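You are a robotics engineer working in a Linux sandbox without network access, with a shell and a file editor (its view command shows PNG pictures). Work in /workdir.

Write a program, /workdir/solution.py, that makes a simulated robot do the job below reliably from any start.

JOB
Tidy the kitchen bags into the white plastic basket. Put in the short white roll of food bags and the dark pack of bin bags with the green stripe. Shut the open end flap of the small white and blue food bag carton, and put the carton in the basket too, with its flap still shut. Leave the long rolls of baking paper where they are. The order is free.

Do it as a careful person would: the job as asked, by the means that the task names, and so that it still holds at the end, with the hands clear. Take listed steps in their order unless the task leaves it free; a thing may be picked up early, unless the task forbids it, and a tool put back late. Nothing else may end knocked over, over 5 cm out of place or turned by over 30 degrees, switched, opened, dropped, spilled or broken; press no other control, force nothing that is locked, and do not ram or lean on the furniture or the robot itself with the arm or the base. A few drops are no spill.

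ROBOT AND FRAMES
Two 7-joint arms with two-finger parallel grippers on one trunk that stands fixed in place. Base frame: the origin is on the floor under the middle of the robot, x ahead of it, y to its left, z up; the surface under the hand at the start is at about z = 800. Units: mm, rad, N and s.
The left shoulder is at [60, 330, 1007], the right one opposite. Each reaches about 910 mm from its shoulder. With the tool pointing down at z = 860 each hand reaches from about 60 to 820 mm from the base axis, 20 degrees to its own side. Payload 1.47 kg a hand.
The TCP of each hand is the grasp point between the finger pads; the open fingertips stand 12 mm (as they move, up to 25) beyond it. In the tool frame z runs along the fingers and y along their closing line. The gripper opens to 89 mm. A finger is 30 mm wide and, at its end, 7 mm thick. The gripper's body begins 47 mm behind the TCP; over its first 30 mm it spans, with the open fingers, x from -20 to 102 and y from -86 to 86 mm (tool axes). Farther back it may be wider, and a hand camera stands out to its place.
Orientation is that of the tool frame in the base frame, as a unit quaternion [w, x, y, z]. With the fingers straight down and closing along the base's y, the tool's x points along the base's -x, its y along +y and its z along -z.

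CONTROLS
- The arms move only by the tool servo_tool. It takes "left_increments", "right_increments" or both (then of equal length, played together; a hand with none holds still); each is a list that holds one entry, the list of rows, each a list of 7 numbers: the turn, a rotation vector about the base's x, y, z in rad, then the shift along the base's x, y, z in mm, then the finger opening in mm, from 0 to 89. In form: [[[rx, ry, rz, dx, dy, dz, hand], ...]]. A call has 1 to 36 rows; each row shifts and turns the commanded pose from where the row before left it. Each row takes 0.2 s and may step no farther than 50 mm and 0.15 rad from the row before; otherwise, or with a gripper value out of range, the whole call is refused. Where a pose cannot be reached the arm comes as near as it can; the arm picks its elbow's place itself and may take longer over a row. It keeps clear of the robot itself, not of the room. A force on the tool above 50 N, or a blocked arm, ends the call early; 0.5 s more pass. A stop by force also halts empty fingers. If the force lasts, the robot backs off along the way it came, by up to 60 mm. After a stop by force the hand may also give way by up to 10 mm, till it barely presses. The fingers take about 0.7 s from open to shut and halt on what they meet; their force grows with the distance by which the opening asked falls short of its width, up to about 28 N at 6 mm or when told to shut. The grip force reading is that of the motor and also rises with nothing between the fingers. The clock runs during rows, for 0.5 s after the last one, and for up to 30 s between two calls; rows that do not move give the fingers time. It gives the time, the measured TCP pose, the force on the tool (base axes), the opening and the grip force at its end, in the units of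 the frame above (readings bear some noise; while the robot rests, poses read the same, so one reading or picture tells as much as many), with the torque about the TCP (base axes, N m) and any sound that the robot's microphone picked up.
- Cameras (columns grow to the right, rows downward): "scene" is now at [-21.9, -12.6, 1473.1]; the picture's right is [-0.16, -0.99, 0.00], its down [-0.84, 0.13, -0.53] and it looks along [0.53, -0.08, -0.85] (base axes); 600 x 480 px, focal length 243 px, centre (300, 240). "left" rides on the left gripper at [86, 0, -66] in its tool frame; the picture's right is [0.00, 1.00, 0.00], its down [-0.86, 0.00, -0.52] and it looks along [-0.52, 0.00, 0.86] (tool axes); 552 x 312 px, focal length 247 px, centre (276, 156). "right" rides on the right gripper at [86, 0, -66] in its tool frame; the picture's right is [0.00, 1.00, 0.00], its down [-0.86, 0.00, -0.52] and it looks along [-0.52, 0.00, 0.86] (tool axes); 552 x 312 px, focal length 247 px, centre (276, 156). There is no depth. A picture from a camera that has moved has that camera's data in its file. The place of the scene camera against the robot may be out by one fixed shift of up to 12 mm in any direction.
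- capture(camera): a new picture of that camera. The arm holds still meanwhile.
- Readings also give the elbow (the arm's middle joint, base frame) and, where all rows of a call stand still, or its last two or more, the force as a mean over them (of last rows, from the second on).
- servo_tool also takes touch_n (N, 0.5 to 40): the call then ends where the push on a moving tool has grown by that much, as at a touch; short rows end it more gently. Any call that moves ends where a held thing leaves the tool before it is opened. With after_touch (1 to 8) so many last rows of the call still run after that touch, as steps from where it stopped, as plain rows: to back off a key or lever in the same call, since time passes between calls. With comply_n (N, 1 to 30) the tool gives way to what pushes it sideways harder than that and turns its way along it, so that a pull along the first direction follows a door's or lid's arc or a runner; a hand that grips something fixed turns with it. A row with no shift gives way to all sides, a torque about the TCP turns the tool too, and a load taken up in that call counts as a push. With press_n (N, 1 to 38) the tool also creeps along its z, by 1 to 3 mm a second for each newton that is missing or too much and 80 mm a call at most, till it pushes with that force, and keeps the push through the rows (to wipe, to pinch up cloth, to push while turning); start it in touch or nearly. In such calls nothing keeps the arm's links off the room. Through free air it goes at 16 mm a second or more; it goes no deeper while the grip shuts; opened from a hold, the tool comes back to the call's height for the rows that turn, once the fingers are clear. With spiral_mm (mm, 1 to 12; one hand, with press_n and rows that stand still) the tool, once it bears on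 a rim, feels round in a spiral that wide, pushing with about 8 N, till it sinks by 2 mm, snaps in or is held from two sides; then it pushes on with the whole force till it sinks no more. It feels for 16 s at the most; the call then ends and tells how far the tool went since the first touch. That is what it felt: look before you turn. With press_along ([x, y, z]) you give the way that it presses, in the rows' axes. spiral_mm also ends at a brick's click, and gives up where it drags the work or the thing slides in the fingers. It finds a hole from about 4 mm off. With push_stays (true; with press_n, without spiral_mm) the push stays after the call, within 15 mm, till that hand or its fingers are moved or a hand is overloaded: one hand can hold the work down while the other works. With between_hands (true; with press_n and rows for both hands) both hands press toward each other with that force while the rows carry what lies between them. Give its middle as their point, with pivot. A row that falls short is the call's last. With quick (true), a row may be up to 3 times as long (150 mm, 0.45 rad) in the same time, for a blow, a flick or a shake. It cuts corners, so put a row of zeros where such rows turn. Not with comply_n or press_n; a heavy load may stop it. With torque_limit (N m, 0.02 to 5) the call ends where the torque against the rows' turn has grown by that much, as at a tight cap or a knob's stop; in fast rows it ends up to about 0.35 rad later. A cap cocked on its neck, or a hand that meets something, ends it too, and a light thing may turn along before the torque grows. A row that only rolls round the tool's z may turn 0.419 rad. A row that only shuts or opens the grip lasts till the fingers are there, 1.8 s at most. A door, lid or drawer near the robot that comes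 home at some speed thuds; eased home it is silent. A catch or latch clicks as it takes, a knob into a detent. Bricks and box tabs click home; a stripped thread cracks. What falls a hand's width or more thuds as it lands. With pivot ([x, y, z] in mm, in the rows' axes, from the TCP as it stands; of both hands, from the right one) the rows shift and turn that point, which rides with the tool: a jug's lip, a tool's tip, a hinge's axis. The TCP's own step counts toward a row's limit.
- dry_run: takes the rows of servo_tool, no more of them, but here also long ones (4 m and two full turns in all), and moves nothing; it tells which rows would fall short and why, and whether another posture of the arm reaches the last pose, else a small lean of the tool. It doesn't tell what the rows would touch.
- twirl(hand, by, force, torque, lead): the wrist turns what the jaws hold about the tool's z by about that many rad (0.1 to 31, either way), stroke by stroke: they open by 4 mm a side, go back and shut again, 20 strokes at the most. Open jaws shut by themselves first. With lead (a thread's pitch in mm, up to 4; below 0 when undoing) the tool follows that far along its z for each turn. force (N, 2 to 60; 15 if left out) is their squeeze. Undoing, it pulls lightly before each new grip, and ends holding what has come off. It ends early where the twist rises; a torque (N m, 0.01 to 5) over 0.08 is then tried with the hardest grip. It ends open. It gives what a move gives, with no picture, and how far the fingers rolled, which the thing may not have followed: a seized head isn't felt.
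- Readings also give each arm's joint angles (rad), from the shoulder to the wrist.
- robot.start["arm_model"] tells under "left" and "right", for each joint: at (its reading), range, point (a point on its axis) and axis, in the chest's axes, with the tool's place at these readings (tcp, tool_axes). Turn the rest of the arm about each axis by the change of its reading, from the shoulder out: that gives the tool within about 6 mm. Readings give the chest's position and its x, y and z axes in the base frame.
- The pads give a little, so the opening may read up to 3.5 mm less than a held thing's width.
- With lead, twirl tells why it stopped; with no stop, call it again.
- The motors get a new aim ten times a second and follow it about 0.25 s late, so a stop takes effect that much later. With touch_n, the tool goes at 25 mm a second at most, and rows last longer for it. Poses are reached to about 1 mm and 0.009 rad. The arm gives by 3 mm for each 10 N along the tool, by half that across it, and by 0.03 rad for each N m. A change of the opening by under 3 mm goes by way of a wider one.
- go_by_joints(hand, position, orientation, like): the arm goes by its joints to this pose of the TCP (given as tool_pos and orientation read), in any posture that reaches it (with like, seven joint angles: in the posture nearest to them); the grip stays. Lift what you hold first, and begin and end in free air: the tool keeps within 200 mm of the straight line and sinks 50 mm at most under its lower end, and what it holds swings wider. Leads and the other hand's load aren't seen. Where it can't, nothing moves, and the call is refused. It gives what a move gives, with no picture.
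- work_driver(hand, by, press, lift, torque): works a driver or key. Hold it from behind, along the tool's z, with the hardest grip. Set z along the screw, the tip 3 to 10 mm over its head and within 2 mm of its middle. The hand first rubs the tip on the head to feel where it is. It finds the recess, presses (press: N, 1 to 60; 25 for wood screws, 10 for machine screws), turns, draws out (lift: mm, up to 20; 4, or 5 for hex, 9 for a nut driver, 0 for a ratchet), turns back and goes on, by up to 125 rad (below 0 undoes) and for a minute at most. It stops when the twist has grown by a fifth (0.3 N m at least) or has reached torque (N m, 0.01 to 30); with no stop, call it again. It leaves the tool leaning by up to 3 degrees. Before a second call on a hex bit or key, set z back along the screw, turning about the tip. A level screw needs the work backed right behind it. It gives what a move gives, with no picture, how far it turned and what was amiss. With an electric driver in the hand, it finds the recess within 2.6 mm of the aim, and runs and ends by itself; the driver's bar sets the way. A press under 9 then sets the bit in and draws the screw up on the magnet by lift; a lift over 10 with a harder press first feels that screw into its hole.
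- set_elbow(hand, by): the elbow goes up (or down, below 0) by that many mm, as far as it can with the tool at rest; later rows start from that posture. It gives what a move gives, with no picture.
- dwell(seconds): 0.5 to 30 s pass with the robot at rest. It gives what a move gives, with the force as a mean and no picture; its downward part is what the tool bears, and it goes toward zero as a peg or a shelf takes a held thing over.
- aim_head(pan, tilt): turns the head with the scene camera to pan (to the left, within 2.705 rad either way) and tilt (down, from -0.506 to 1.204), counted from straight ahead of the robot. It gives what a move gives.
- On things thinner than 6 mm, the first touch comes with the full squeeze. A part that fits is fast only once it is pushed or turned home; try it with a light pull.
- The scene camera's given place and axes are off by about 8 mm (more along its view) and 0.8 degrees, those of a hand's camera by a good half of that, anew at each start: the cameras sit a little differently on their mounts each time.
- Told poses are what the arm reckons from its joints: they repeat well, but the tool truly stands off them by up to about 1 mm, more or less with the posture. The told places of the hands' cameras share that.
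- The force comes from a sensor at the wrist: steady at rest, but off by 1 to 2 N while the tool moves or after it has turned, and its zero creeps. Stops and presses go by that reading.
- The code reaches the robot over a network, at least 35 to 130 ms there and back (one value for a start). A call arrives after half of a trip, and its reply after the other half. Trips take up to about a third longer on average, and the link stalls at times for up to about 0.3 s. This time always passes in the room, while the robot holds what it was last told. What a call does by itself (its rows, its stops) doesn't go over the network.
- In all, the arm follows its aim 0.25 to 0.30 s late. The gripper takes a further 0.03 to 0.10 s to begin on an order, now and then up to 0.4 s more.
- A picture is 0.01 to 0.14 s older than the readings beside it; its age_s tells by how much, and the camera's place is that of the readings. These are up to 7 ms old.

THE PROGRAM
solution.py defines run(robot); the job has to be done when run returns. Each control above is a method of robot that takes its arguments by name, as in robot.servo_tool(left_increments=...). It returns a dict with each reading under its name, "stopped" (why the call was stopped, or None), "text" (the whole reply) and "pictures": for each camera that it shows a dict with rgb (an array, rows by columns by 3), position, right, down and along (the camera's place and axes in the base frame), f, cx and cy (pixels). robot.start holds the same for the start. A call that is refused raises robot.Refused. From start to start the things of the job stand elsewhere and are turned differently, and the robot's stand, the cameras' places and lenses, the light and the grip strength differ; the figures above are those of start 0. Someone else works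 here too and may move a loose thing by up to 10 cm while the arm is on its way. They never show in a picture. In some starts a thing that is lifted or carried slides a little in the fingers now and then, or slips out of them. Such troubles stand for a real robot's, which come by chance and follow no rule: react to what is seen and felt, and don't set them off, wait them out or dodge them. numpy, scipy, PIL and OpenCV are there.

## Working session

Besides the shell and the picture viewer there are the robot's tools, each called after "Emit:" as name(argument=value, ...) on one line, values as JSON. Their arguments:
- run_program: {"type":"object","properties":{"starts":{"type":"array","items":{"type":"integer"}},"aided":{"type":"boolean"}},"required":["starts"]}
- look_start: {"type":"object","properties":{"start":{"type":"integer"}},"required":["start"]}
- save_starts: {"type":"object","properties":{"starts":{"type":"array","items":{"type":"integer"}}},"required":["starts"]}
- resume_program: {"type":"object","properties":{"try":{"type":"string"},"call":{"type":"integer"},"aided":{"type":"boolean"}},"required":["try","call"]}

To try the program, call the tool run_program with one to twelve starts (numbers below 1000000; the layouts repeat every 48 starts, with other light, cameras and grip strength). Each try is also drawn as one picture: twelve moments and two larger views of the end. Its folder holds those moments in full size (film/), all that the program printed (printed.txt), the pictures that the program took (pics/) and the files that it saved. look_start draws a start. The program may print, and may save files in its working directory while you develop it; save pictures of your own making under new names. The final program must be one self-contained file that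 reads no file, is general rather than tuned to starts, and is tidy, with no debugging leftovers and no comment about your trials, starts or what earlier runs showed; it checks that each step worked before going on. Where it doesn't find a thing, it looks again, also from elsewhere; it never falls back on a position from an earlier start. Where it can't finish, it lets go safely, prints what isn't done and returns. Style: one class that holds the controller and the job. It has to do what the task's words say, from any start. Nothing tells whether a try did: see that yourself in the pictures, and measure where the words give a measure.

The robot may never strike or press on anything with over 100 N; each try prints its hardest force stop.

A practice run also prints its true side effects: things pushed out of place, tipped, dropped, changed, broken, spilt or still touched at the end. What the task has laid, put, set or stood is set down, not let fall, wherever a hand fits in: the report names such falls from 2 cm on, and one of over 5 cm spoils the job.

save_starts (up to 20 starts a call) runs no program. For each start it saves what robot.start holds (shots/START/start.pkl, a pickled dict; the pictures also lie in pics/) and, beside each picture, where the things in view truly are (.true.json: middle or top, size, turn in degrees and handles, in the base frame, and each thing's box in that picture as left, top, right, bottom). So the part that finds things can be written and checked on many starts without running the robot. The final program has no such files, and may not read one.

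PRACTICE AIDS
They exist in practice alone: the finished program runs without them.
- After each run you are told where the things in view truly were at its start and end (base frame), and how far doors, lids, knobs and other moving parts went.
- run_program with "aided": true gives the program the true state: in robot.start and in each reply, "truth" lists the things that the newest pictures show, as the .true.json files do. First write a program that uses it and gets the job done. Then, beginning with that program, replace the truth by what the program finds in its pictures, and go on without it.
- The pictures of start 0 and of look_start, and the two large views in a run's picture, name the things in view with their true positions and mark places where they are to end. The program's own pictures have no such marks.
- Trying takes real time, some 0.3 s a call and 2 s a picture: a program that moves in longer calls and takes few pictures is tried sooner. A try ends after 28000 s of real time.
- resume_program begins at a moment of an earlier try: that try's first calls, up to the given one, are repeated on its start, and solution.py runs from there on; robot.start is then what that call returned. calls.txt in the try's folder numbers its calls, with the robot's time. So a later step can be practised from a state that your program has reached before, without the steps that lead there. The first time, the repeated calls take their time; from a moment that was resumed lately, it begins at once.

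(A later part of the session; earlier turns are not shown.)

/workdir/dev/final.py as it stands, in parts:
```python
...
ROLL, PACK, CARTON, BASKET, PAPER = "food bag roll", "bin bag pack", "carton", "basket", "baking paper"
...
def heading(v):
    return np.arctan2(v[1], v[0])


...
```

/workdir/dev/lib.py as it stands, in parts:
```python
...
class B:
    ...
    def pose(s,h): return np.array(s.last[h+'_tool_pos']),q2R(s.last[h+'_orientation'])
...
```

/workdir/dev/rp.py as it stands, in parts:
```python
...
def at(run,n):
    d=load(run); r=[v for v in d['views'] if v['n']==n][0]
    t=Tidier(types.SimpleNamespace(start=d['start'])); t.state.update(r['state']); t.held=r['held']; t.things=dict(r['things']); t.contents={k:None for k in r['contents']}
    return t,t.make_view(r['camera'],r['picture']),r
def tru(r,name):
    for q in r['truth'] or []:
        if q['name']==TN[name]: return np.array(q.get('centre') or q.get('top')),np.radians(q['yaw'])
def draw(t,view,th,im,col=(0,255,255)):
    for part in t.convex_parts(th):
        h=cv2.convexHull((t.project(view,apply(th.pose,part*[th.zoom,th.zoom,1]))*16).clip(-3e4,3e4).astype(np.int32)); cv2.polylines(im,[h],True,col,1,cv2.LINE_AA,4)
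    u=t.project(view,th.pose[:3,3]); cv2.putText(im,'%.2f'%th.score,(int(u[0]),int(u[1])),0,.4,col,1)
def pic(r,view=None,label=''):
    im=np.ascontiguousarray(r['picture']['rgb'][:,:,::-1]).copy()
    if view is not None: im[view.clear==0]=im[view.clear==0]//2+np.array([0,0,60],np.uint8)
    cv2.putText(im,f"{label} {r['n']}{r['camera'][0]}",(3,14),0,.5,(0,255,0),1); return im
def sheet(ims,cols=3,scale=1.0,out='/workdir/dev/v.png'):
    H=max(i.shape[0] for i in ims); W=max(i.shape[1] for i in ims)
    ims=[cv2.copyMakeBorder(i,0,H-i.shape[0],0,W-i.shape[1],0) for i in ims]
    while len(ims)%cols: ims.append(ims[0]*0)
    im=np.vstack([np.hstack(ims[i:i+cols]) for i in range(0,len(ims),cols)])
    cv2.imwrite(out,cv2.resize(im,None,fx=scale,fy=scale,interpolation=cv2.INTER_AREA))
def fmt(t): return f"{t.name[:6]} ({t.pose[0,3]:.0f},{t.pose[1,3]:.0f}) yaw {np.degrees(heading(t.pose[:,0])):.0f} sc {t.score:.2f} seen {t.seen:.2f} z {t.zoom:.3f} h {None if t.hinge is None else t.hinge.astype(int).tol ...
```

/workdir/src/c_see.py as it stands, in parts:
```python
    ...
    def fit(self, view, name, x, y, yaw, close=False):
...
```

Emit:
run_program(starts=[0,12,40,7], aided=true)

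```text
start 0: the program ran to its end; ended at 292 s after 153 calls; force stops 0; side effects: none; picture: runs/017_start0/film.png
truly, at the start (base frame, mm): food bag roll middle [429.0, 203.0, 820.0], turned -101.0 degrees; white basket top [599.0, -350.0, 804.0], turned 157.0 degrees; carton flap middle [692.0, 265.0, 857.0], turned to 99.2 degrees (shut 0.0, open 170.0); food bag carton middle [806.0, 226.0, 826.0], turned 161.0 degrees; roll of bin bags middle [240.0, 117.0, 826.0], turned 69.0 degrees
truly, at the end (base frame, mm): food bag roll middle [683.0, -397.0, 825.0], turned 67.0 degrees; carton flap middle [490.0, -266.0, 828.0], turned to 0.0 degrees (shut 0.0, open 170.0); food bag carton middle [575.0, -303.0, 830.0], turned 156.0 degrees; roll of bin bags middle [529.0, -374.0, 830.0], turned 157.0 degrees
truly, parts that move: carton flap turns from 0 (shut) to 170 (open) degrees: 99.2 at the start, -0 to 99.2 on the way, 0 at the end; rear dust tab turns from 0 (shut) to 150 (open) degrees: 0 at the start, 0 to 0 on the way, 0 at the end; front dust tab turns from 0 (shut) to 150 (open) degrees: 0 at the start, 0 to 0 on the way, 0 at the end; kitchen scale tare button slides from 0 (shut) to 2 (open) mm: -0 at the start, -0 to -0 on the way, -0 at the end; second drawer slides from 0 (shut) to 595 (open) mm: 0 at the start, 0 to 0 on the way, 0 at the end; third drawer slides from 0 (shut) to 595 (open) mm: 0 at the start, 0 to 0 on the way, 0 at the end; top drawer slides from 0 (shut) to 595 (open) mm: 0 at the start, 0 to 0 on the way, 0 at the end
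Setback 75 the carton slipped from the fingers
Setback 95 the carton slipped from the fingers
Setback 114 the carton slipped from the fingers

start 12: the program ran to its end; ended at 255 s after 137 calls; force stops 0; side effects: none; picture: runs/017_start12/film.png
truly, at the start (base frame, mm): food bag roll middle [469.0, 91.0, 820.0], turned -174.0 degrees; white basket top [599.0, -316.0, 804.0], turned 158.0 degrees; carton flap middle [827.0, -8.0, 857.0], turned to 99.2 degrees (shut 0.0, open 170.0); food bag carton middle [856.0, 109.0, 826.0], turned -104.0 degrees; roll of bin bags middle [276.0, 396.0, 826.0], turned -33.0 degrees; white basket middle [599.0, -316.0, 857.0], turned 158.0 degrees
truly, at the end (base frame, mm): food bag roll middle [680.0, -355.0, 825.0], turned 68.0 degrees; white basket top [599.0, -316.0, 804.0], turned 158.0 degrees; carton flap middle [500.0, -231.0, 828.0], turned to 0.0 degrees (shut 0.0, open 170.0); food bag carton middle [587.0, -265.0, 830.0], turned 159.0 degrees; roll of bin bags middle [533.0, -355.0, 829.0], turned -22.0 degrees
truly, parts that move: carton flap turns from 0 (shut) to 170 (open) degrees: 99.2 at the start, -0 to 99.2 on the way, 0 at the end; second drawer slides from 0 (shut) to 595 (open) mm: 0 at the start, 0 to 0 on the way, 0 at the end; third drawer slides from 0 (shut) to 595 (open) mm: 0 at the start, 0 to 0 on the way, 0 at the end; top drawer slides from 0 (shut) to 595 (open) mm: 0 at the start, 0 to 0 on the way, 0 at the end; kitchen scale tare button slides from 0 (shut) to 2 (open) mm: -0 at the start, -0 to -0 on the way, -0 at the end; end cupboard door turns from 0 (shut) to 108 (open) degrees: 0 at the start, 0 to 0 on the way, 0 at the end; front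 dust tab turns from 0 (shut) to 150 (open) degrees: 0 at the start, 0 to 0 on the way, 0 at the end
Setback 42 the bin bag pack slipped from the fingers
Setback 99 the carton slipped from the fingers

start 40: the program ran to its end; ended at 333 s after 167 calls; force stops 0; side effects: none; picture: runs/017_start40/film.png
truly, at the start (base frame, mm): food bag roll middle [450.0, -23.0, 820.0], turned -24.0 degrees; carton flap middle [689.0, 73.0, 857.0], turned to 99.2 degrees (shut 0.0, open 170.0); food bag carton middle [787.0, 144.0, 826.0], turned -144.0 degrees; roll of bin bags middle [403.0, 177.0, 826.0], turned 85.0 degrees; front dust tab middle [701.0, 108.0, 827.0], turned to 0.0 degrees (shut 0.0, open 150.0)
truly, at the end (base frame, mm): food bag roll middle [840.0, -358.0, 825.0], turned 0.0 degrees; carton flap middle [748.0, -196.0, 828.0], turned to 0.0 degrees (shut 0.0, open 170.0); food bag carton middle [841.0, -196.0, 830.0], turned 180.0 degrees; roll of bin bags middle [842.0, -284.0, 830.0], turned 0.0 degrees
truly, parts that move: carton flap turns from 0 (shut) to 170 (open) degrees: 99.2 at the start, -0 to 99.2 on the way, 0 at the end; front dust tab turns from 0 (shut) to 150 (open) degrees: 0 at the start, 0 to 0 on the way, 0 at the end; second drawer slides from 0 (shut) to 595 (open) mm: 0 at the start, 0 to 0 on the way, 0 at the end; rear dust tab turns from 0 (shut) to 150 (open) degrees: 0 at the start, 0 to 0.1 on the way, 0.1 at the end; kitchen scale tare button slides from 0 (shut) to 2 (open) mm: -0 at the start, -0 to -0 on the way, -0 at the end; top drawer slides from 0 (shut) to 595 (open) mm: 0 at the start, 0 to 0 on the way, 0 at the end
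Setback 76 the carton slipped from the fingers
Setback 126 the carton slipped from the fingers

start 7: the program ran to its end; ended at 238 s after 108 calls; force stops 0; side effects: none; picture: runs/017_start7/film.png
truly, at the start (base frame, mm): food bag roll middle [489.0, 28.0, 820.0], turned 84.0 degrees; white basket top [630.0, -408.0, 804.0], turned -125.0 degrees; carton flap middle [780.0, -120.0, 857.0], turned to 99.2 degrees (shut 0.0, open 170.0); food bag carton middle [865.0, -34.0, 826.0], turned -135.0 degrees; roll of bin bags middle [421.0, 350.0, 826.0], turned 67.0 degrees
truly, at the end (base frame, mm): food bag roll middle [681.0, -329.0, 824.0], turned -34.0 degrees; food bag carton middle [576.0, -397.0, 830.0], turned 56.0 degrees; roll of bin bags middle [645.0, -476.0, 830.0], turned 55.0 degrees
truly, parts that move: carton flap turns from 0 (shut) to 170 (open) degrees: 99.2 at the start, -0 to 99.2 on the way, 0 at the end; front dust tab turns from 0 (shut) to 150 (open) degrees: 0 at the start, 0 to 0 on the way, 0 at the end; second drawer slides from 0 (shut) to 595 (open) mm: 0 at the start, 0 to 0 on the way, 0 at the end; kitchen scale tare button slides from 0 (shut) to 2 (open) mm: -0 at the start, -0 to -0 on the way, -0 at the end
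```

```bash
cd /workdir; python dev/sum.py $(ls runs | tail -1 | cut -c1-3)
```

```text
017_start0 |R sdx1.3 arr0.82 |P sdl2.7 arr0.51 |C > sdl1.1 |C 
   !75 the carton slipped from the fingers
   |C arrNO 
   !95 the carton slipped from the fingers
   |C arrNO f:carton@104(1.0 e-1,2,1 [0,0,1]65) c:carton@108(0.85 e-11,5,0 [0,0,1]40) 
   !114 the carton slipped from the fingers
   |C arrNO f:carton@123(0.96 e1,1,2 [0,0,1]65) c:carton@127(0.73 e-5,3,0 [0,0,1]40) <click@138> sdl-0.0 arr1.10 [153  292]cpu 29
017_start7 |R c:roll@11(0.78 e-1,1,0) sdx6.2 arr1.61 |P > sdl1.3 |P sdl4.8 arr1.17 |C > sdx0.6 |C <click@93> sdl3.0 arr1.18 [108  238]cpu 19
017_start12 |R NB@13[-44,-17] sdx0.8 arr0.79 |P c:pack@36(0.99 e9,-2,0) 
   !42 the bin bag pack slipped from the fingers
   |P arrNO sdl1.1 arr0.40 |C draw STOP@81 
   !99 the carton slipped from the fingers
   |C arrNO f:carton@108(0.98 e5,-0,1 [0,0,1]65) c:carton@112(0.9 e-12,4,1 [0,0,1]40) <click@123> sdl5.1 arr0.90 [137  255]cpu 20
017_start40 |R sdx0.3 arr0.82 |P sdx1.1 arr0.67 |C > sdl3.2 |C 
   !76 the carton slipped from the fingers
   |C arrNO f:carton@84(1.0 e1,-17,0 [0,0,1]65) c:carton@87(0.96 e3,0,-0 [0,0,-1]80) c:carton@89(0.95 e3,1,-0 [0,0,-1]80) > sdx-0.9 |C 
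   !126 the carton slipped from the fingers
   |C arrNO f:carton@134(1.0 e1,-16,0 [0,0,1]65) c:carton@138(0.78 e-2,1,0 [0,0,1]65) <click@151> sdx-1.0 arr0.83 [167  333]cpu 32
```

```bash
cd /workdir; f(){ sed -n "$2" runs/017_start$1/calls.log | sed 's/ T \[.*q \[[^]]*\]//' | cut -c1-170; echo; }; f 0 '72,76p;90,95p;110,114p;130,143p'; f 12 '88,99p'; f 40 '72,76p;119,126p'
```

```text
72 147.1 servo_tool  {'touch_n': 6} right pos [501.6, 88.3, 835.7] w 89.0 gf 0.0 F [-0.1, 0.0, -0.6]  
73 148.3 servo_tool   right pos [501.5, 88.5, 837.1] w 63.4 gf 10.2 F [-0.8, -0.6, 1.9]  
75 152.2 dwell     
75 152.2 servo_tool   right pos [501.1, 88.4, 985.9] w 60.8 gf 0.1 F [-0.1, 0.1, -0.2]  
76 153.4 servo_tool   right pos [501.1, 88.4, 985.9] w 89.0 gf 0.0 F [-0.2, 0.1, -0.2]  
90 175.6 capture right    
91 178.6 servo_tool  {'touch_n': 6} right pos [488.3, 84.0, 835.7] w 89.0 gf 0.0 F [-0.2, -0.2, -0.4]  
92 179.8 servo_tool   right pos [488.3, 84.1, 836.2] w 62.7 gf 10.6 F [-0.1, 0.0, 0.3]  
93 181.9 servo_tool   right pos [488.2, 84.0, 986.4] w 62.7 gf 10.2 F [-0.1, 0.1, -0.2]  
95 188.9 dwell     thud
95 188.9 go_by_joints   right pos [518.0, 91.0, 985.9] w 60.8 gf 0.0 F [2.5, 0.8, -0.5]  
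110 211.4 capture right    
111 214.3 servo_tool  {'touch_n': 6} right pos [501.0, 97.6, 836.0] w 89.0 gf 0.0 F [-0.3, 0.3, 0.2]  
112 215.4 servo_tool   right pos [501.1, 97.5, 836.6] w 63.4 gf 9.4 F [-0.3, 0.3, 0.4]  
114 219.8 dwell     thud
114 219.8 servo_tool   right pos [501.0, 97.5, 985.8] w 60.2 gf 0.0 F [0.1, 0.0, -0.2]  
130 245.0 servo_tool  {'touch_n': 6} right pos [510.0, 97.8, 835.9] w 89.0 gf 0.1 F [0.1, 0.4, 0.1]  
131 246.1 servo_tool   right pos [510.0, 97.8, 836.4] w 63.4 gf 9.1 F [-0.4, -0.2, 0.1]  
132 247.9 servo_tool   right pos [510.0, 97.8, 984.3] w 63.4 gf 8.5 F [0.2, 0.2, -0.7]  
133 249.1 go_by_joints   right pos [518.0, 91.2, 986.0] w 63.4 gf 9.0 F [-0.1, -0.1, -0.5]  
134 250.5 servo_tool   left pos [174.1, 574.4, 1199.9] w 0.0 gf 19.3 F [-0.1, 0.2, 0.1]  
135 255.4 go_by_joints   left pos [324.9, 161.2, 1072.2] w 0.0 gf 18.8 F [-0.9, -0.2, -0.2]  
136 256.7 servo_tool   left pos [389.9, 139.4, 1071.4] w 0.0 gf 19.1 F [0.0, -0.3, -0.1]  
137 260.7 servo_tool  {'touch_n': 4} left pos [386.5, 138.2, 988.2] w 0.0 gf 19.2 F [0.1, 0.0, 0.0]  
138 262.7 servo_tool  {'touch_n': 3} left pos [409.1, 130.9, 988.0] w 0.0 gf 19.6 F [-0.2, 0.2, -0.1] stopped in row 7 (left hand): the force on the tool changed by as mu
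139 264.6 servo_tool   left pos [324.9, 161.9, 1072.4] w 0.0 gf 19.6 F [0.1, 0.4, -0.6]  
140 269.5 go_by_joints   left pos [174.5, 574.4, 1200.6] w 0.0 gf 19.1 F [-0.2, 0.4, 0.5]  
141 271.0 servo_tool   left pos [174.2, 574.5, 1200.2] w 89.0 gf 0.1 F [-0.2, 0.4, 0.1]  
142 272.4 go_by_joints   right pos [552.1, -123.4, 999.9] w 63.4 gf 8.7 F [-0.2, -0.1, -0.5]  
143 273.8 go_by_joints   right pos [570.0, -302.0, 990.3] w 63.4 gf 8.7 F [0.3, -0.2, -0.5]  

88 168.7 go_by_joints   right pos [329.6, -330.4, 1199.9] w 88.8 gf 0.1 F [-0.2, 3.1, 2.3]  
89 170.1 go_by_joints   right pos [496.1, -171.5, 1154.7] w 88.8 gf 0.0 F [-0.5, 3.6, 2.6]  
90 171.8 go_by_joints   right pos [628.3, 67.4, 1029.4] w 88.8 gf 0.1 F [-0.9, 3.0, 2.4]  
91 171.8 capture right    
92 175.0 servo_tool   right pos [660.3, 104.7, 891.9] w 88.8 gf 0.3 F [-0.4, 3.0, 2.1]  
93 175.0 capture right    
94 178.8 servo_tool  {'touch_n': 6} right pos [664.5, 123.0, 838.8] w 88.8 gf 0.0 F [0.0, 0.3, 0.1]  
95 180.1 servo_tool   right pos [664.4, 123.0, 838.6] w 63.6 gf 5.9 F [0.0, 0.0, -0.2]  
96 182.3 servo_tool   right pos [664.5, 123.1, 1000.0] w 63.6 gf 5.9 F [0.0, 0.1, -0.2]  
97 184.7 go_by_joints   right pos [605.1, 107.9, 1007.9] w 63.6 gf 5.7 F [-0.3, 0.5, 0.4]  
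99 189.0 dwell     thud
99 189.0 go_by_joints   right pos [563.1, 74.7, 990.0] w 60.7 gf 0.1 F [-0.7, 0.7, 0.2]  

72 148.4 servo_tool  {'touch_n': 6} right pos [576.4, -25.3, 840.2] w 88.7 gf 0.1 F [0.4, 0.3, -0.1]  
73 150.4 servo_tool   right pos [576.4, -25.3, 840.3] w 63.5 gf 5.3 F [0.1, -0.5, 2.0]  
74 152.3 servo_tool   right pos [575.5, -25.4, 996.7] w 63.5 gf 5.0 F [0.3, 0.2, -1.4]  
76 156.6 dwell     thud
76 156.6 go_by_joints   right pos [637.8, 12.3, 989.3] w 60.8 gf 0.1 F [0.2, -0.3, 0.0]  
119 244.7 go_by_joints   right pos [559.7, -25.9, 1044.5] w 88.7 gf 0.0 F [0.2, -0.1, 0.3]  
120 244.7 capture right    
121 248.7 servo_tool   right pos [563.5, -23.7, 892.2] w 88.7 gf 0.0 F [0.3, 0.2, 0.4]  
122 248.7 capture right    
123 251.8 servo_tool  {'touch_n': 6} right pos [580.4, -13.9, 838.7] w 88.7 gf 0.1 F [0.1, 0.2, -0.4]  
124 253.1 servo_tool   right pos [580.5, -13.8, 838.9] w 63.2 gf 5.5 F [0.0, -0.3, -0.1]  
126 257.0 dwell     
126 257.0 servo_tool   right pos [580.4, -14.0, 991.1] w 60.8 gf 0.0 F [-0.2, 0.0, -0.2]  
```

```bash
cd /workdir/dev; cat > x.py <<'EOF'
from rp import *
ims=[]
for run,n in (('017_start0',108),('017_start0',127),('017_start12',112),('017_start40',87),('017_start40',138),('017_start7',11)):
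    t,v,r=at(run,n); nm=ROLL if run.endswith('7') else CARTON; c,y=tru(r,nm); b=t.things[nm]; th=t.fit(v,nm,*b.pose[:2,3],heading(b.pose[:,0]),True); im=pic(r); draw(t,v,th,im)
    print(run,n,fmt(th),th.flap,th.top_only,(th.pose[:2,3]-c[:2]).round(),[q.get('now') for q in r['truth'] if q['name']=='carton flap'])
    ims.append(np.hstack([pic(r)[:,190:370],im[:,190:370]]))
sheet(ims,3,1.2)
EOF
python x.py
```

```text
017_start0 108 carton (500,97) yaw 165 sc 0.85 seen 1.00 z 1.008 h [0, 0, 1]  40 False [-11.   5.] [51.0]
017_start0 127 carton (509,97) yaw 165 sc 0.73 seen 1.00 z 1.007 h [0, 0, 1]  40 True [-5.  3.] [33.0]
017_start12 112 carton (555,94) yaw 160 sc 0.90 seen 1.00 z 1.025 h [0, 0, 1]  40 False [-12.   4.] [57.3]
017_start40 87 carton (620,-13) yaw 102 sc 0.96 seen 1.00 z 1.002 h [0, 0, -1]  80 False [3. 0.] [55.3]
017_start40 138 carton (575,-14) yaw -150 sc 0.78 seen 1.00 z 1.010 h [0, 0, 1]  65 True [-2.  1.] [82.1]
017_start7 11 food b (488,29) yaw 84 sc 0.78 seen 1.00 z 1.029 h None  99 False [-1.  1.] [99.2]
```

View /workdir/dev/v.png

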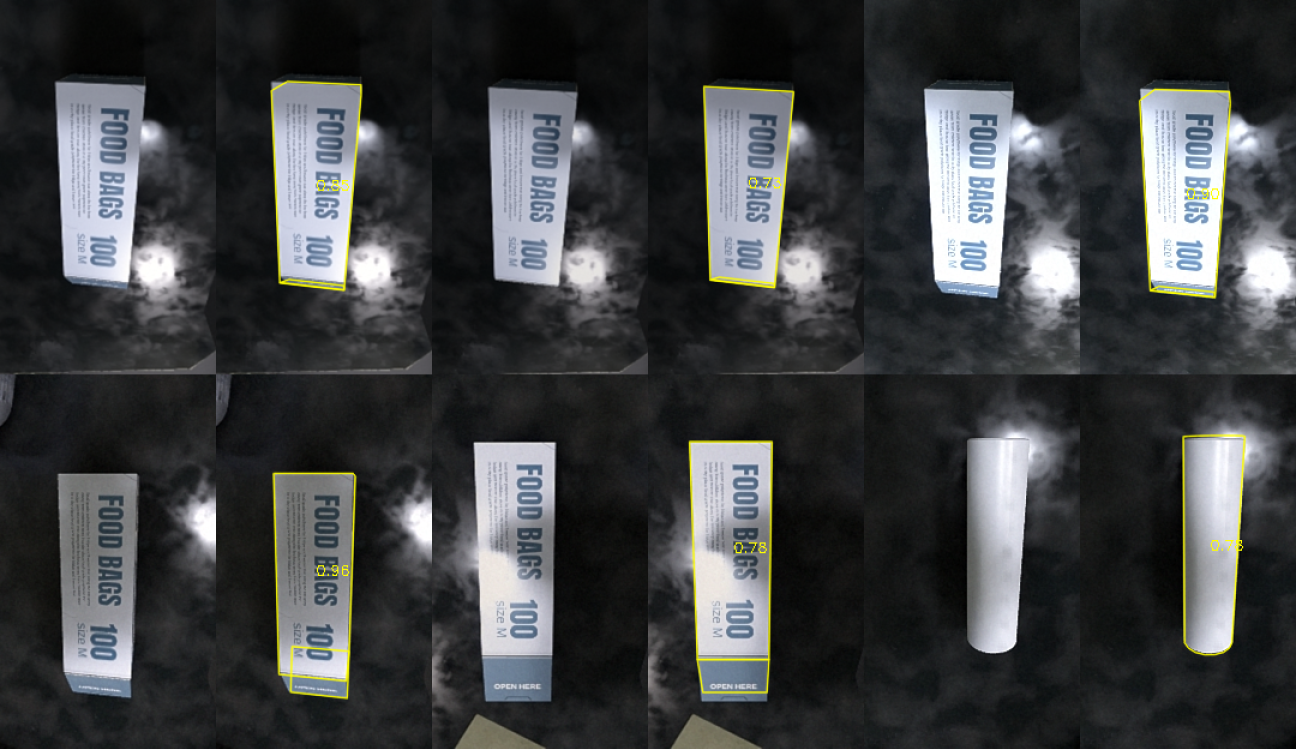

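```bash
cd /workdir; wc -l src/*.py dev/*.py; cat dev/build.sh; ls runs | tail -20
```

```text
   100 src/a_head.py
   157 src/b_kin.py
   330 src/c_see.py
   326 src/d_plan.py
   418 src/e_job.py
    24 dev/e1.py
    19 dev/e2.py
    17 dev/e3.py
    11 dev/e4.py
    32 dev/e5.py
    11 dev/ed.py
  1331 dev/final.py
    41 dev/kin.py
    41 dev/lib.py
    18 dev/lib2.py
    16 dev/mont.py
    40 dev/p1.py
    32 dev/rp.py
    23 dev/sum.py
    39 dev/t1.py
    12 dev/t2.py
    18 dev/t3.py
    21 dev/tab.py
    15 dev/vis.py
   137 dev/wrap.py
     7 dev/x.py
  3236 total
#!/bin/bash
# build.sh [dev]  -> solution.py
cd /workdir; cat src/a_head.py src/b_kin.py src/c_see.py src/d_plan.py src/e_job.py > dev/final.py
if [ "$1" = dev ]; then cat dev/final.py dev/wrap.py > solution.py; else cp dev/final.py solution.py; fi
008_start17
008_start18
008_start3
008_start40
008_start41
009_start12
010_start12
011_start0
012_start0
013_start0
014_start0
015_start0
015_start12
015_start2
015_start40
016_start0
017_start0
017_start12
017_start40
017_start7
```

```bash
cd /workdir; cat src/a_head.py src/b_kin.py
```

```text
"""Tidy the kitchen bags into the basket and shut the carton's flap on the way.

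Things are found by fitting their known outlines to the pictures.  Grips, places in the basket and
arm postures are picked from candidates that are checked against a model of the hand and the arms.
Units are mm, rad and N; a pose is a 4 x 4 matrix in the base frame.
"""
from itertools import product
from types import SimpleNamespace as Record

import cv2
import numpy as np
from scipy.ndimage import distance_transform_edt, map_coordinates
from scipy.spatial.distance import cdist
from scipy.spatial.transform import Rotation

X, Y, Z = np.eye(3)
HANDS = ("left", "right")
SIDE = {"left": 1, "right": -1}
OTHER = {"left": "right", "right": "left"}

COUNTER = 800.0
ROLL, PACK, CARTON, BASKET, PAPER = "food bag roll", "bin bag pack", "carton", "basket", "baking paper"
SIZE = {ROLL: (158, 40, 40), PACK: (188, 52, 52), CARTON: (184, 64, 53),
        BASKET: (385, 275, 115), PAPER: (360, 51, 51)}
ITEMS = (ROLL, PACK, CARTON)
ROUND = (ROLL, PACK, PAPER)
FLAP_OPEN = 99                                               # degrees, as the flap rests untouched
BASKET_FLOOR = COUNTER + 4
BASKET_RIM = COUNTER + SIZE[BASKET][2]
CARRY_HEIGHT = BASKET_RIM + 35                               # of the lowest point of the hand and its load
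BASKET_INSIDE = np.array([[150.0, 98.0], [174.0, 119.0]])    # half sizes at the floor and at the rim


def unit(v):
    return np.asarray(v, float) / np.linalg.norm(v)


def wrap(angle, period=2 * np.pi):
    return (angle + period / 2) % period - period / 2


def shift(x=0.0, y=0.0, z=0.0):
    pose = np.eye(4)
    pose[:3, 3] = x, y, z
    return pose


def turn(axis, angle):
    x, y, z = axis
    k = np.array([[0, -z, y], [z, 0, -x], [-y, x, 0]])
    pose = np.eye(4)
    pose[:3, :3] += np.sin(angle) * k + (1 - np.cos(angle)) * (k @ k)
    return pose


def frame(point, z_axis, x_hint):
    """The pose at a point with the given z axis and its x axis nearest to the hint."""
    z = unit(z_axis)
    x = unit(x_hint - z * (z @ x_hint))
    pose = shift(*point)
    pose[:3, :3] = np.column_stack([x, np.cross(z, x), z])
    return pose


def apply(pose, points):
    """Points carried by a pose, or by each of a stack of poses."""
    return points @ np.swapaxes(pose[..., :3, :3], -1, -2) + pose[..., None, :3, 3]


def gap(a, b):
    """The rotation vector and the shift that take pose a to pose b."""
    return Rotation.from_matrix(b[:3, :3] @ a[:3, :3].T).as_rotvec(), b[:3, 3] - a[:3, 3]


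def heading(v):
    return np.arctan2(v[1], v[0])


def level(angle):
    return np.array([np.cos(angle), np.sin(angle), 0.0])


def grid(*ranges):
    return np.array(list(product(*ranges)), float)


def shortfall(room, wanted, scale):
    """A cost that grows where there is less room than wanted."""
    return (np.maximum(wanted - room, 0) / scale) ** 2


def corners(size):
    return grid((-0.5, 0.5), (-0.5, 0.5), (-0.5, 0.5)) * size


# Where a thing may lie in the basket, across it or along it, in the frame of its floor.
SLOTS = np.array([shift(x) @ turn(Z, np.pi / 2) for x in range(-120, 121, 8)]
                 + [shift(x, y) for x in range(-42, 43, 21) for y in range(-72, 73, 6)])
FLOOR_MAP = (156, 104)      # half sizes of the maps of the basket's floor, whose cells are 2 mm wide


class Tidier:
    """The controller and the job."""

    def __init__(self, robot):
        self.robot = robot
        self.state = dict(robot.start)
        self.models = {hand: self.read_arm_model(hand) for hand in HANDS}
        self.opening = {hand: 89.0 for hand in HANDS}
        self.lens = {hand: self.read_lens(hand) for hand in HANDS}
        self.parked = {hand: self.arm_points(hand, self.inverse(hand, self.perch(hand))) for hand in HANDS}
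        self.held = None                # the thing in a hand, with its pose in the tool frame
        self.flap = "open"              # "pushed" after a stroke, "shut" once its tab was heard to click
        self.things = {}                # what lies on the counter, by name
        self.first_places = {}          # where each thing was first seen
        self.misses = []                # where a closer look did not find a thing
        self.brought_nearer = set()
        self.contents = {}              # the things in the basket, each as laid on its floor if it was
        self.floor_looks = []           # the basket's floor when empty and after each thing came in
        self.floor_room = None          # over that floor, the distance from its contents

    # ---------------------------------------------------------------- the robot's shape

    def read_arm_model(self, hand):
        model = self.robot.start["arm_model"][hand]
        chest = shift(*self.state["chest position"])
        chest[:3, :3] = np.array(self.state["chest axes"]).T
        tool = shift(*model["tcp"])
        tool[:3, :3] = Rotation.from_matrix(np.array(model["tool_axes"]).T).as_matrix()
        return Record(at=np.array(model["at"]), limits=np.array(model["range"]), tool=chest @ tool,
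                      points=apply(chest, np.array(model["point"])),
                      axes=np.array([chest[:3, :3] @ unit(axis) for axis in model["axis"]]))

    def read_lens(self, hand):
        """The pose of a hand's camera in its tool frame."""
        picture = self.robot.start["pictures"][hand]
        return Record(pose=np.linalg.inv(self.tool(hand)) @ frame(picture["position"], picture["along"], picture["right"]))

    def tool(self, hand):
        w, x, y, z = self.state[hand + "_orientation"]
        pose = shift(*self.state[hand + "_tool_pos"])
        pose[:3, :3] = Rotation.from_quat([x, y, z, w]).as_matrix()
        return pose

    def joints(self, hand):
        return np.array(self.state[hand + "_joint angles"], float)

    def width(self, hand):
        return self.state[hand + "_grip_width"]

    def shoulder(self, hand):
        return self.models[hand].points[0]

    def forward(self, hand, joints):
        """The tool's pose at these joint angles, with a point on each joint's axis and the axes."""
        model = self.models[hand]
        pose, points, axes = np.eye(4), [], []
        for point, axis, angle in zip(model.points, model.axes, joints - model.at):
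            points.append(pose[:3, :3] @ point + pose[:3, 3])
            axes.append(pose[:3, :3] @ axis)
            step = turn(axis, angle)
            step[:3, 3] = point - step[:3, :3] @ point
            pose = pose @ step
        return pose @ model.tool, np.array(points), np.array(axes)

    def arm_chain(self, hand, joints):
        """A line through the arm's links, from the foot of its column to the flange."""
        tool, points, axes = self.forward(hand, joints)
        upper, fore = unit(points[2] - points[1]), unit(points[4] - points[3])
        out_upper, out_fore = axes[1] * SIDE[hand], axes[3] * SIDE[hand]
        back = [tool[:3, 3] - tool[:3, 2] * length for length in (262, 190)]
        return np.vstack([points[0] - Z * 230, points[0] - Z * 90, points[1] - out_upper * 40, points[1] + out_upper * 55,
                          points[1] + upper * 150, points[3] - out_fore * 15, points[3] + out_fore * 85,
                          points[3] + out_fore * 85 + fore * 150, points[3] + fore * 200, points[4], *back])

    @staticmethod
    def finger_tip(opening):
        """How far the fingertips stand beyond the TCP."""
        return np.interp(opening, (0, 40, 50, 72, 89), (26, 26, 25, 20, 13))

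    def hand_parts(self, opening):
        """Corner points of the hand's convex parts in the tool frame: fingers, links, body, camera."""
        tip, pad = self.finger_tip(opening), opening / 2
        knuckle = [np.interp(opening, (0, 50, 72, 89), values) for values in ((51, 74, 82, 87), (-37, -50, -59, -67))]
        parts = []
        for side in (-1, 1):
            finger = [(pad, tip), (pad + 7, tip), (pad + 13, tip - 9), (pad + 14, tip - 42), (pad, tip - 42)]
            link = [(pad + 14, tip - 42), (pad, tip - 42), knuckle, (50, -85)]
            for half, profile in ((15, finger), (11, link)):
                parts.append(np.array([(x, side * y, z) for x in (-half, half) for y, z in profile], float))
        parts.append(np.vstack([grid((-23, 23), (-52, 52), (-47,)), grid((-37, 37), (-45, 45), (-160,))]))
        parts.append(grid((-56, -30), (-18, 18), (-120, -80)))
        return parts

    def hand_points(self, opening):
        """Points over the whole hand with its camera and the wrist, in the tool frame."""
        camera = np.vstack([grid((72, 110), (-14, 14), (-98, -62)), [[55, 0, -108]]])
        wrist = np.array([[*level(k * np.pi / 4)[:2] * 48, z] for k in range(8) for z in (-170, -230)])
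        parts = self.hand_parts(opening)
        middles = [(part[:, None] + part[None]).reshape(-1, 3) / 2 for part in parts[4:]]
        sides = [(part + np.roll(part, 1, 0))[1:] / 2 for part in parts[:4]]
        return np.unique(np.vstack(parts + middles + sides + [camera, wrist]), axis=0)

    def inverse(self, hand, pose, seed=None):
        """Joint angles for a pose with the elbow straight up and room to spare in each joint, or None."""
        model = self.models[hand]
        if self.stretch(hand, pose) > 660:
            return None
        if seed is None:
            joints = np.array([0, 0.2, 0, 1.6, 0, 1.4, 0])
            joints[0] = heading(pose[:3, 3] - 200 * pose[:3, 2] - self.shoulder(hand)) * model.axes[0, 2]
            tool, _, axes = self.forward(hand, joints)
            twist = tool[:3, :3].T @ pose[:3, :3]
            joints[6] = np.arctan2(twist[1, 0] - twist[0, 1], twist[0, 0] + twist[1, 1]) * np.sign(axes[6] @ tool[:3, 2])
        else:
            joints = np.array(seed, float)
        free = [0, 1, 3, 4, 5, 6]
        for _ in range(25):
            tool, points, axes = self.forward(hand, joints)
            twist, offset = gap(tool, pose)
            error = np.append(offset / 300, twist)
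            if np.linalg.norm(error) < 1e-3:
                joints[6] = wrap(joints[6]) if seed is None else joints[6]
                inside = (joints > model.limits[:, 0] + 0.12) & (joints < model.limits[:, 1] - 0.12)
                return joints if inside.all() and joints[3] > 0.72 and joints[5] > 0.1 and abs(joints[4]) < 2.2 else None
            slopes = np.vstack([np.cross(axes, tool[:3, 3] - points).T / 300, axes.T])[:, free]
            step = slopes.T @ np.linalg.solve(slopes @ slopes.T + 1e-4 * np.eye(6), error)
            joints[free] += step * min(1.0, 0.5 / np.abs(step).max())
        return None

    def stretch(self, hand, poses):
        """About how far the wrist is from the shoulder at a pose or a stack of poses; 640 is the end."""
        axis = poses[..., :3, 2]
        wrist = poses[..., :3, 3] - 247 * axis - self.shoulder(hand)
        forearm = wrist / np.linalg.norm(wrist, axis=-1, keepdims=True) - 0.2 * Z
        sideways = forearm - axis * np.sum(forearm * axis, -1, keepdims=True)
        return np.linalg.norm(wrist - 76 * sideways / (np.linalg.norm(sideways, axis=-1, keepdims=True) + 1e-6), axis=-1)

    def strain(self, hand, poses):
        """A cost for poses near the outer or the inner end of the arm's reach."""
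        stretch = self.stretch(hand, poses)
        return shortfall(642 - stretch, 35, 25) + shortfall(stretch - 110, 70, 50) + 1e3 * (stretch > 640)

    def follows(self, hand, poses):
        """Whether the arm can go through these poses one after the other, clear of the other arm when parked."""
        joints = None
        for pose in poses:
            joints = self.inverse(hand, pose, joints)
            if joints is None or cdist(self.arm_points(hand, joints), self.parked[OTHER[hand]]).min() < 135:
                return False
        return True

    def arm_points(self, hand, joints):
        """Points inside an arm and its hand, each about 60 mm from the surface."""
        chain = np.vstack([self.arm_chain(hand, joints), apply(self.forward(hand, joints)[0], np.array([[25, 0, -70.0]]))])
        return np.vstack([np.linspace(a, b, 3) for a, b in zip(chain, chain[1:])])
```

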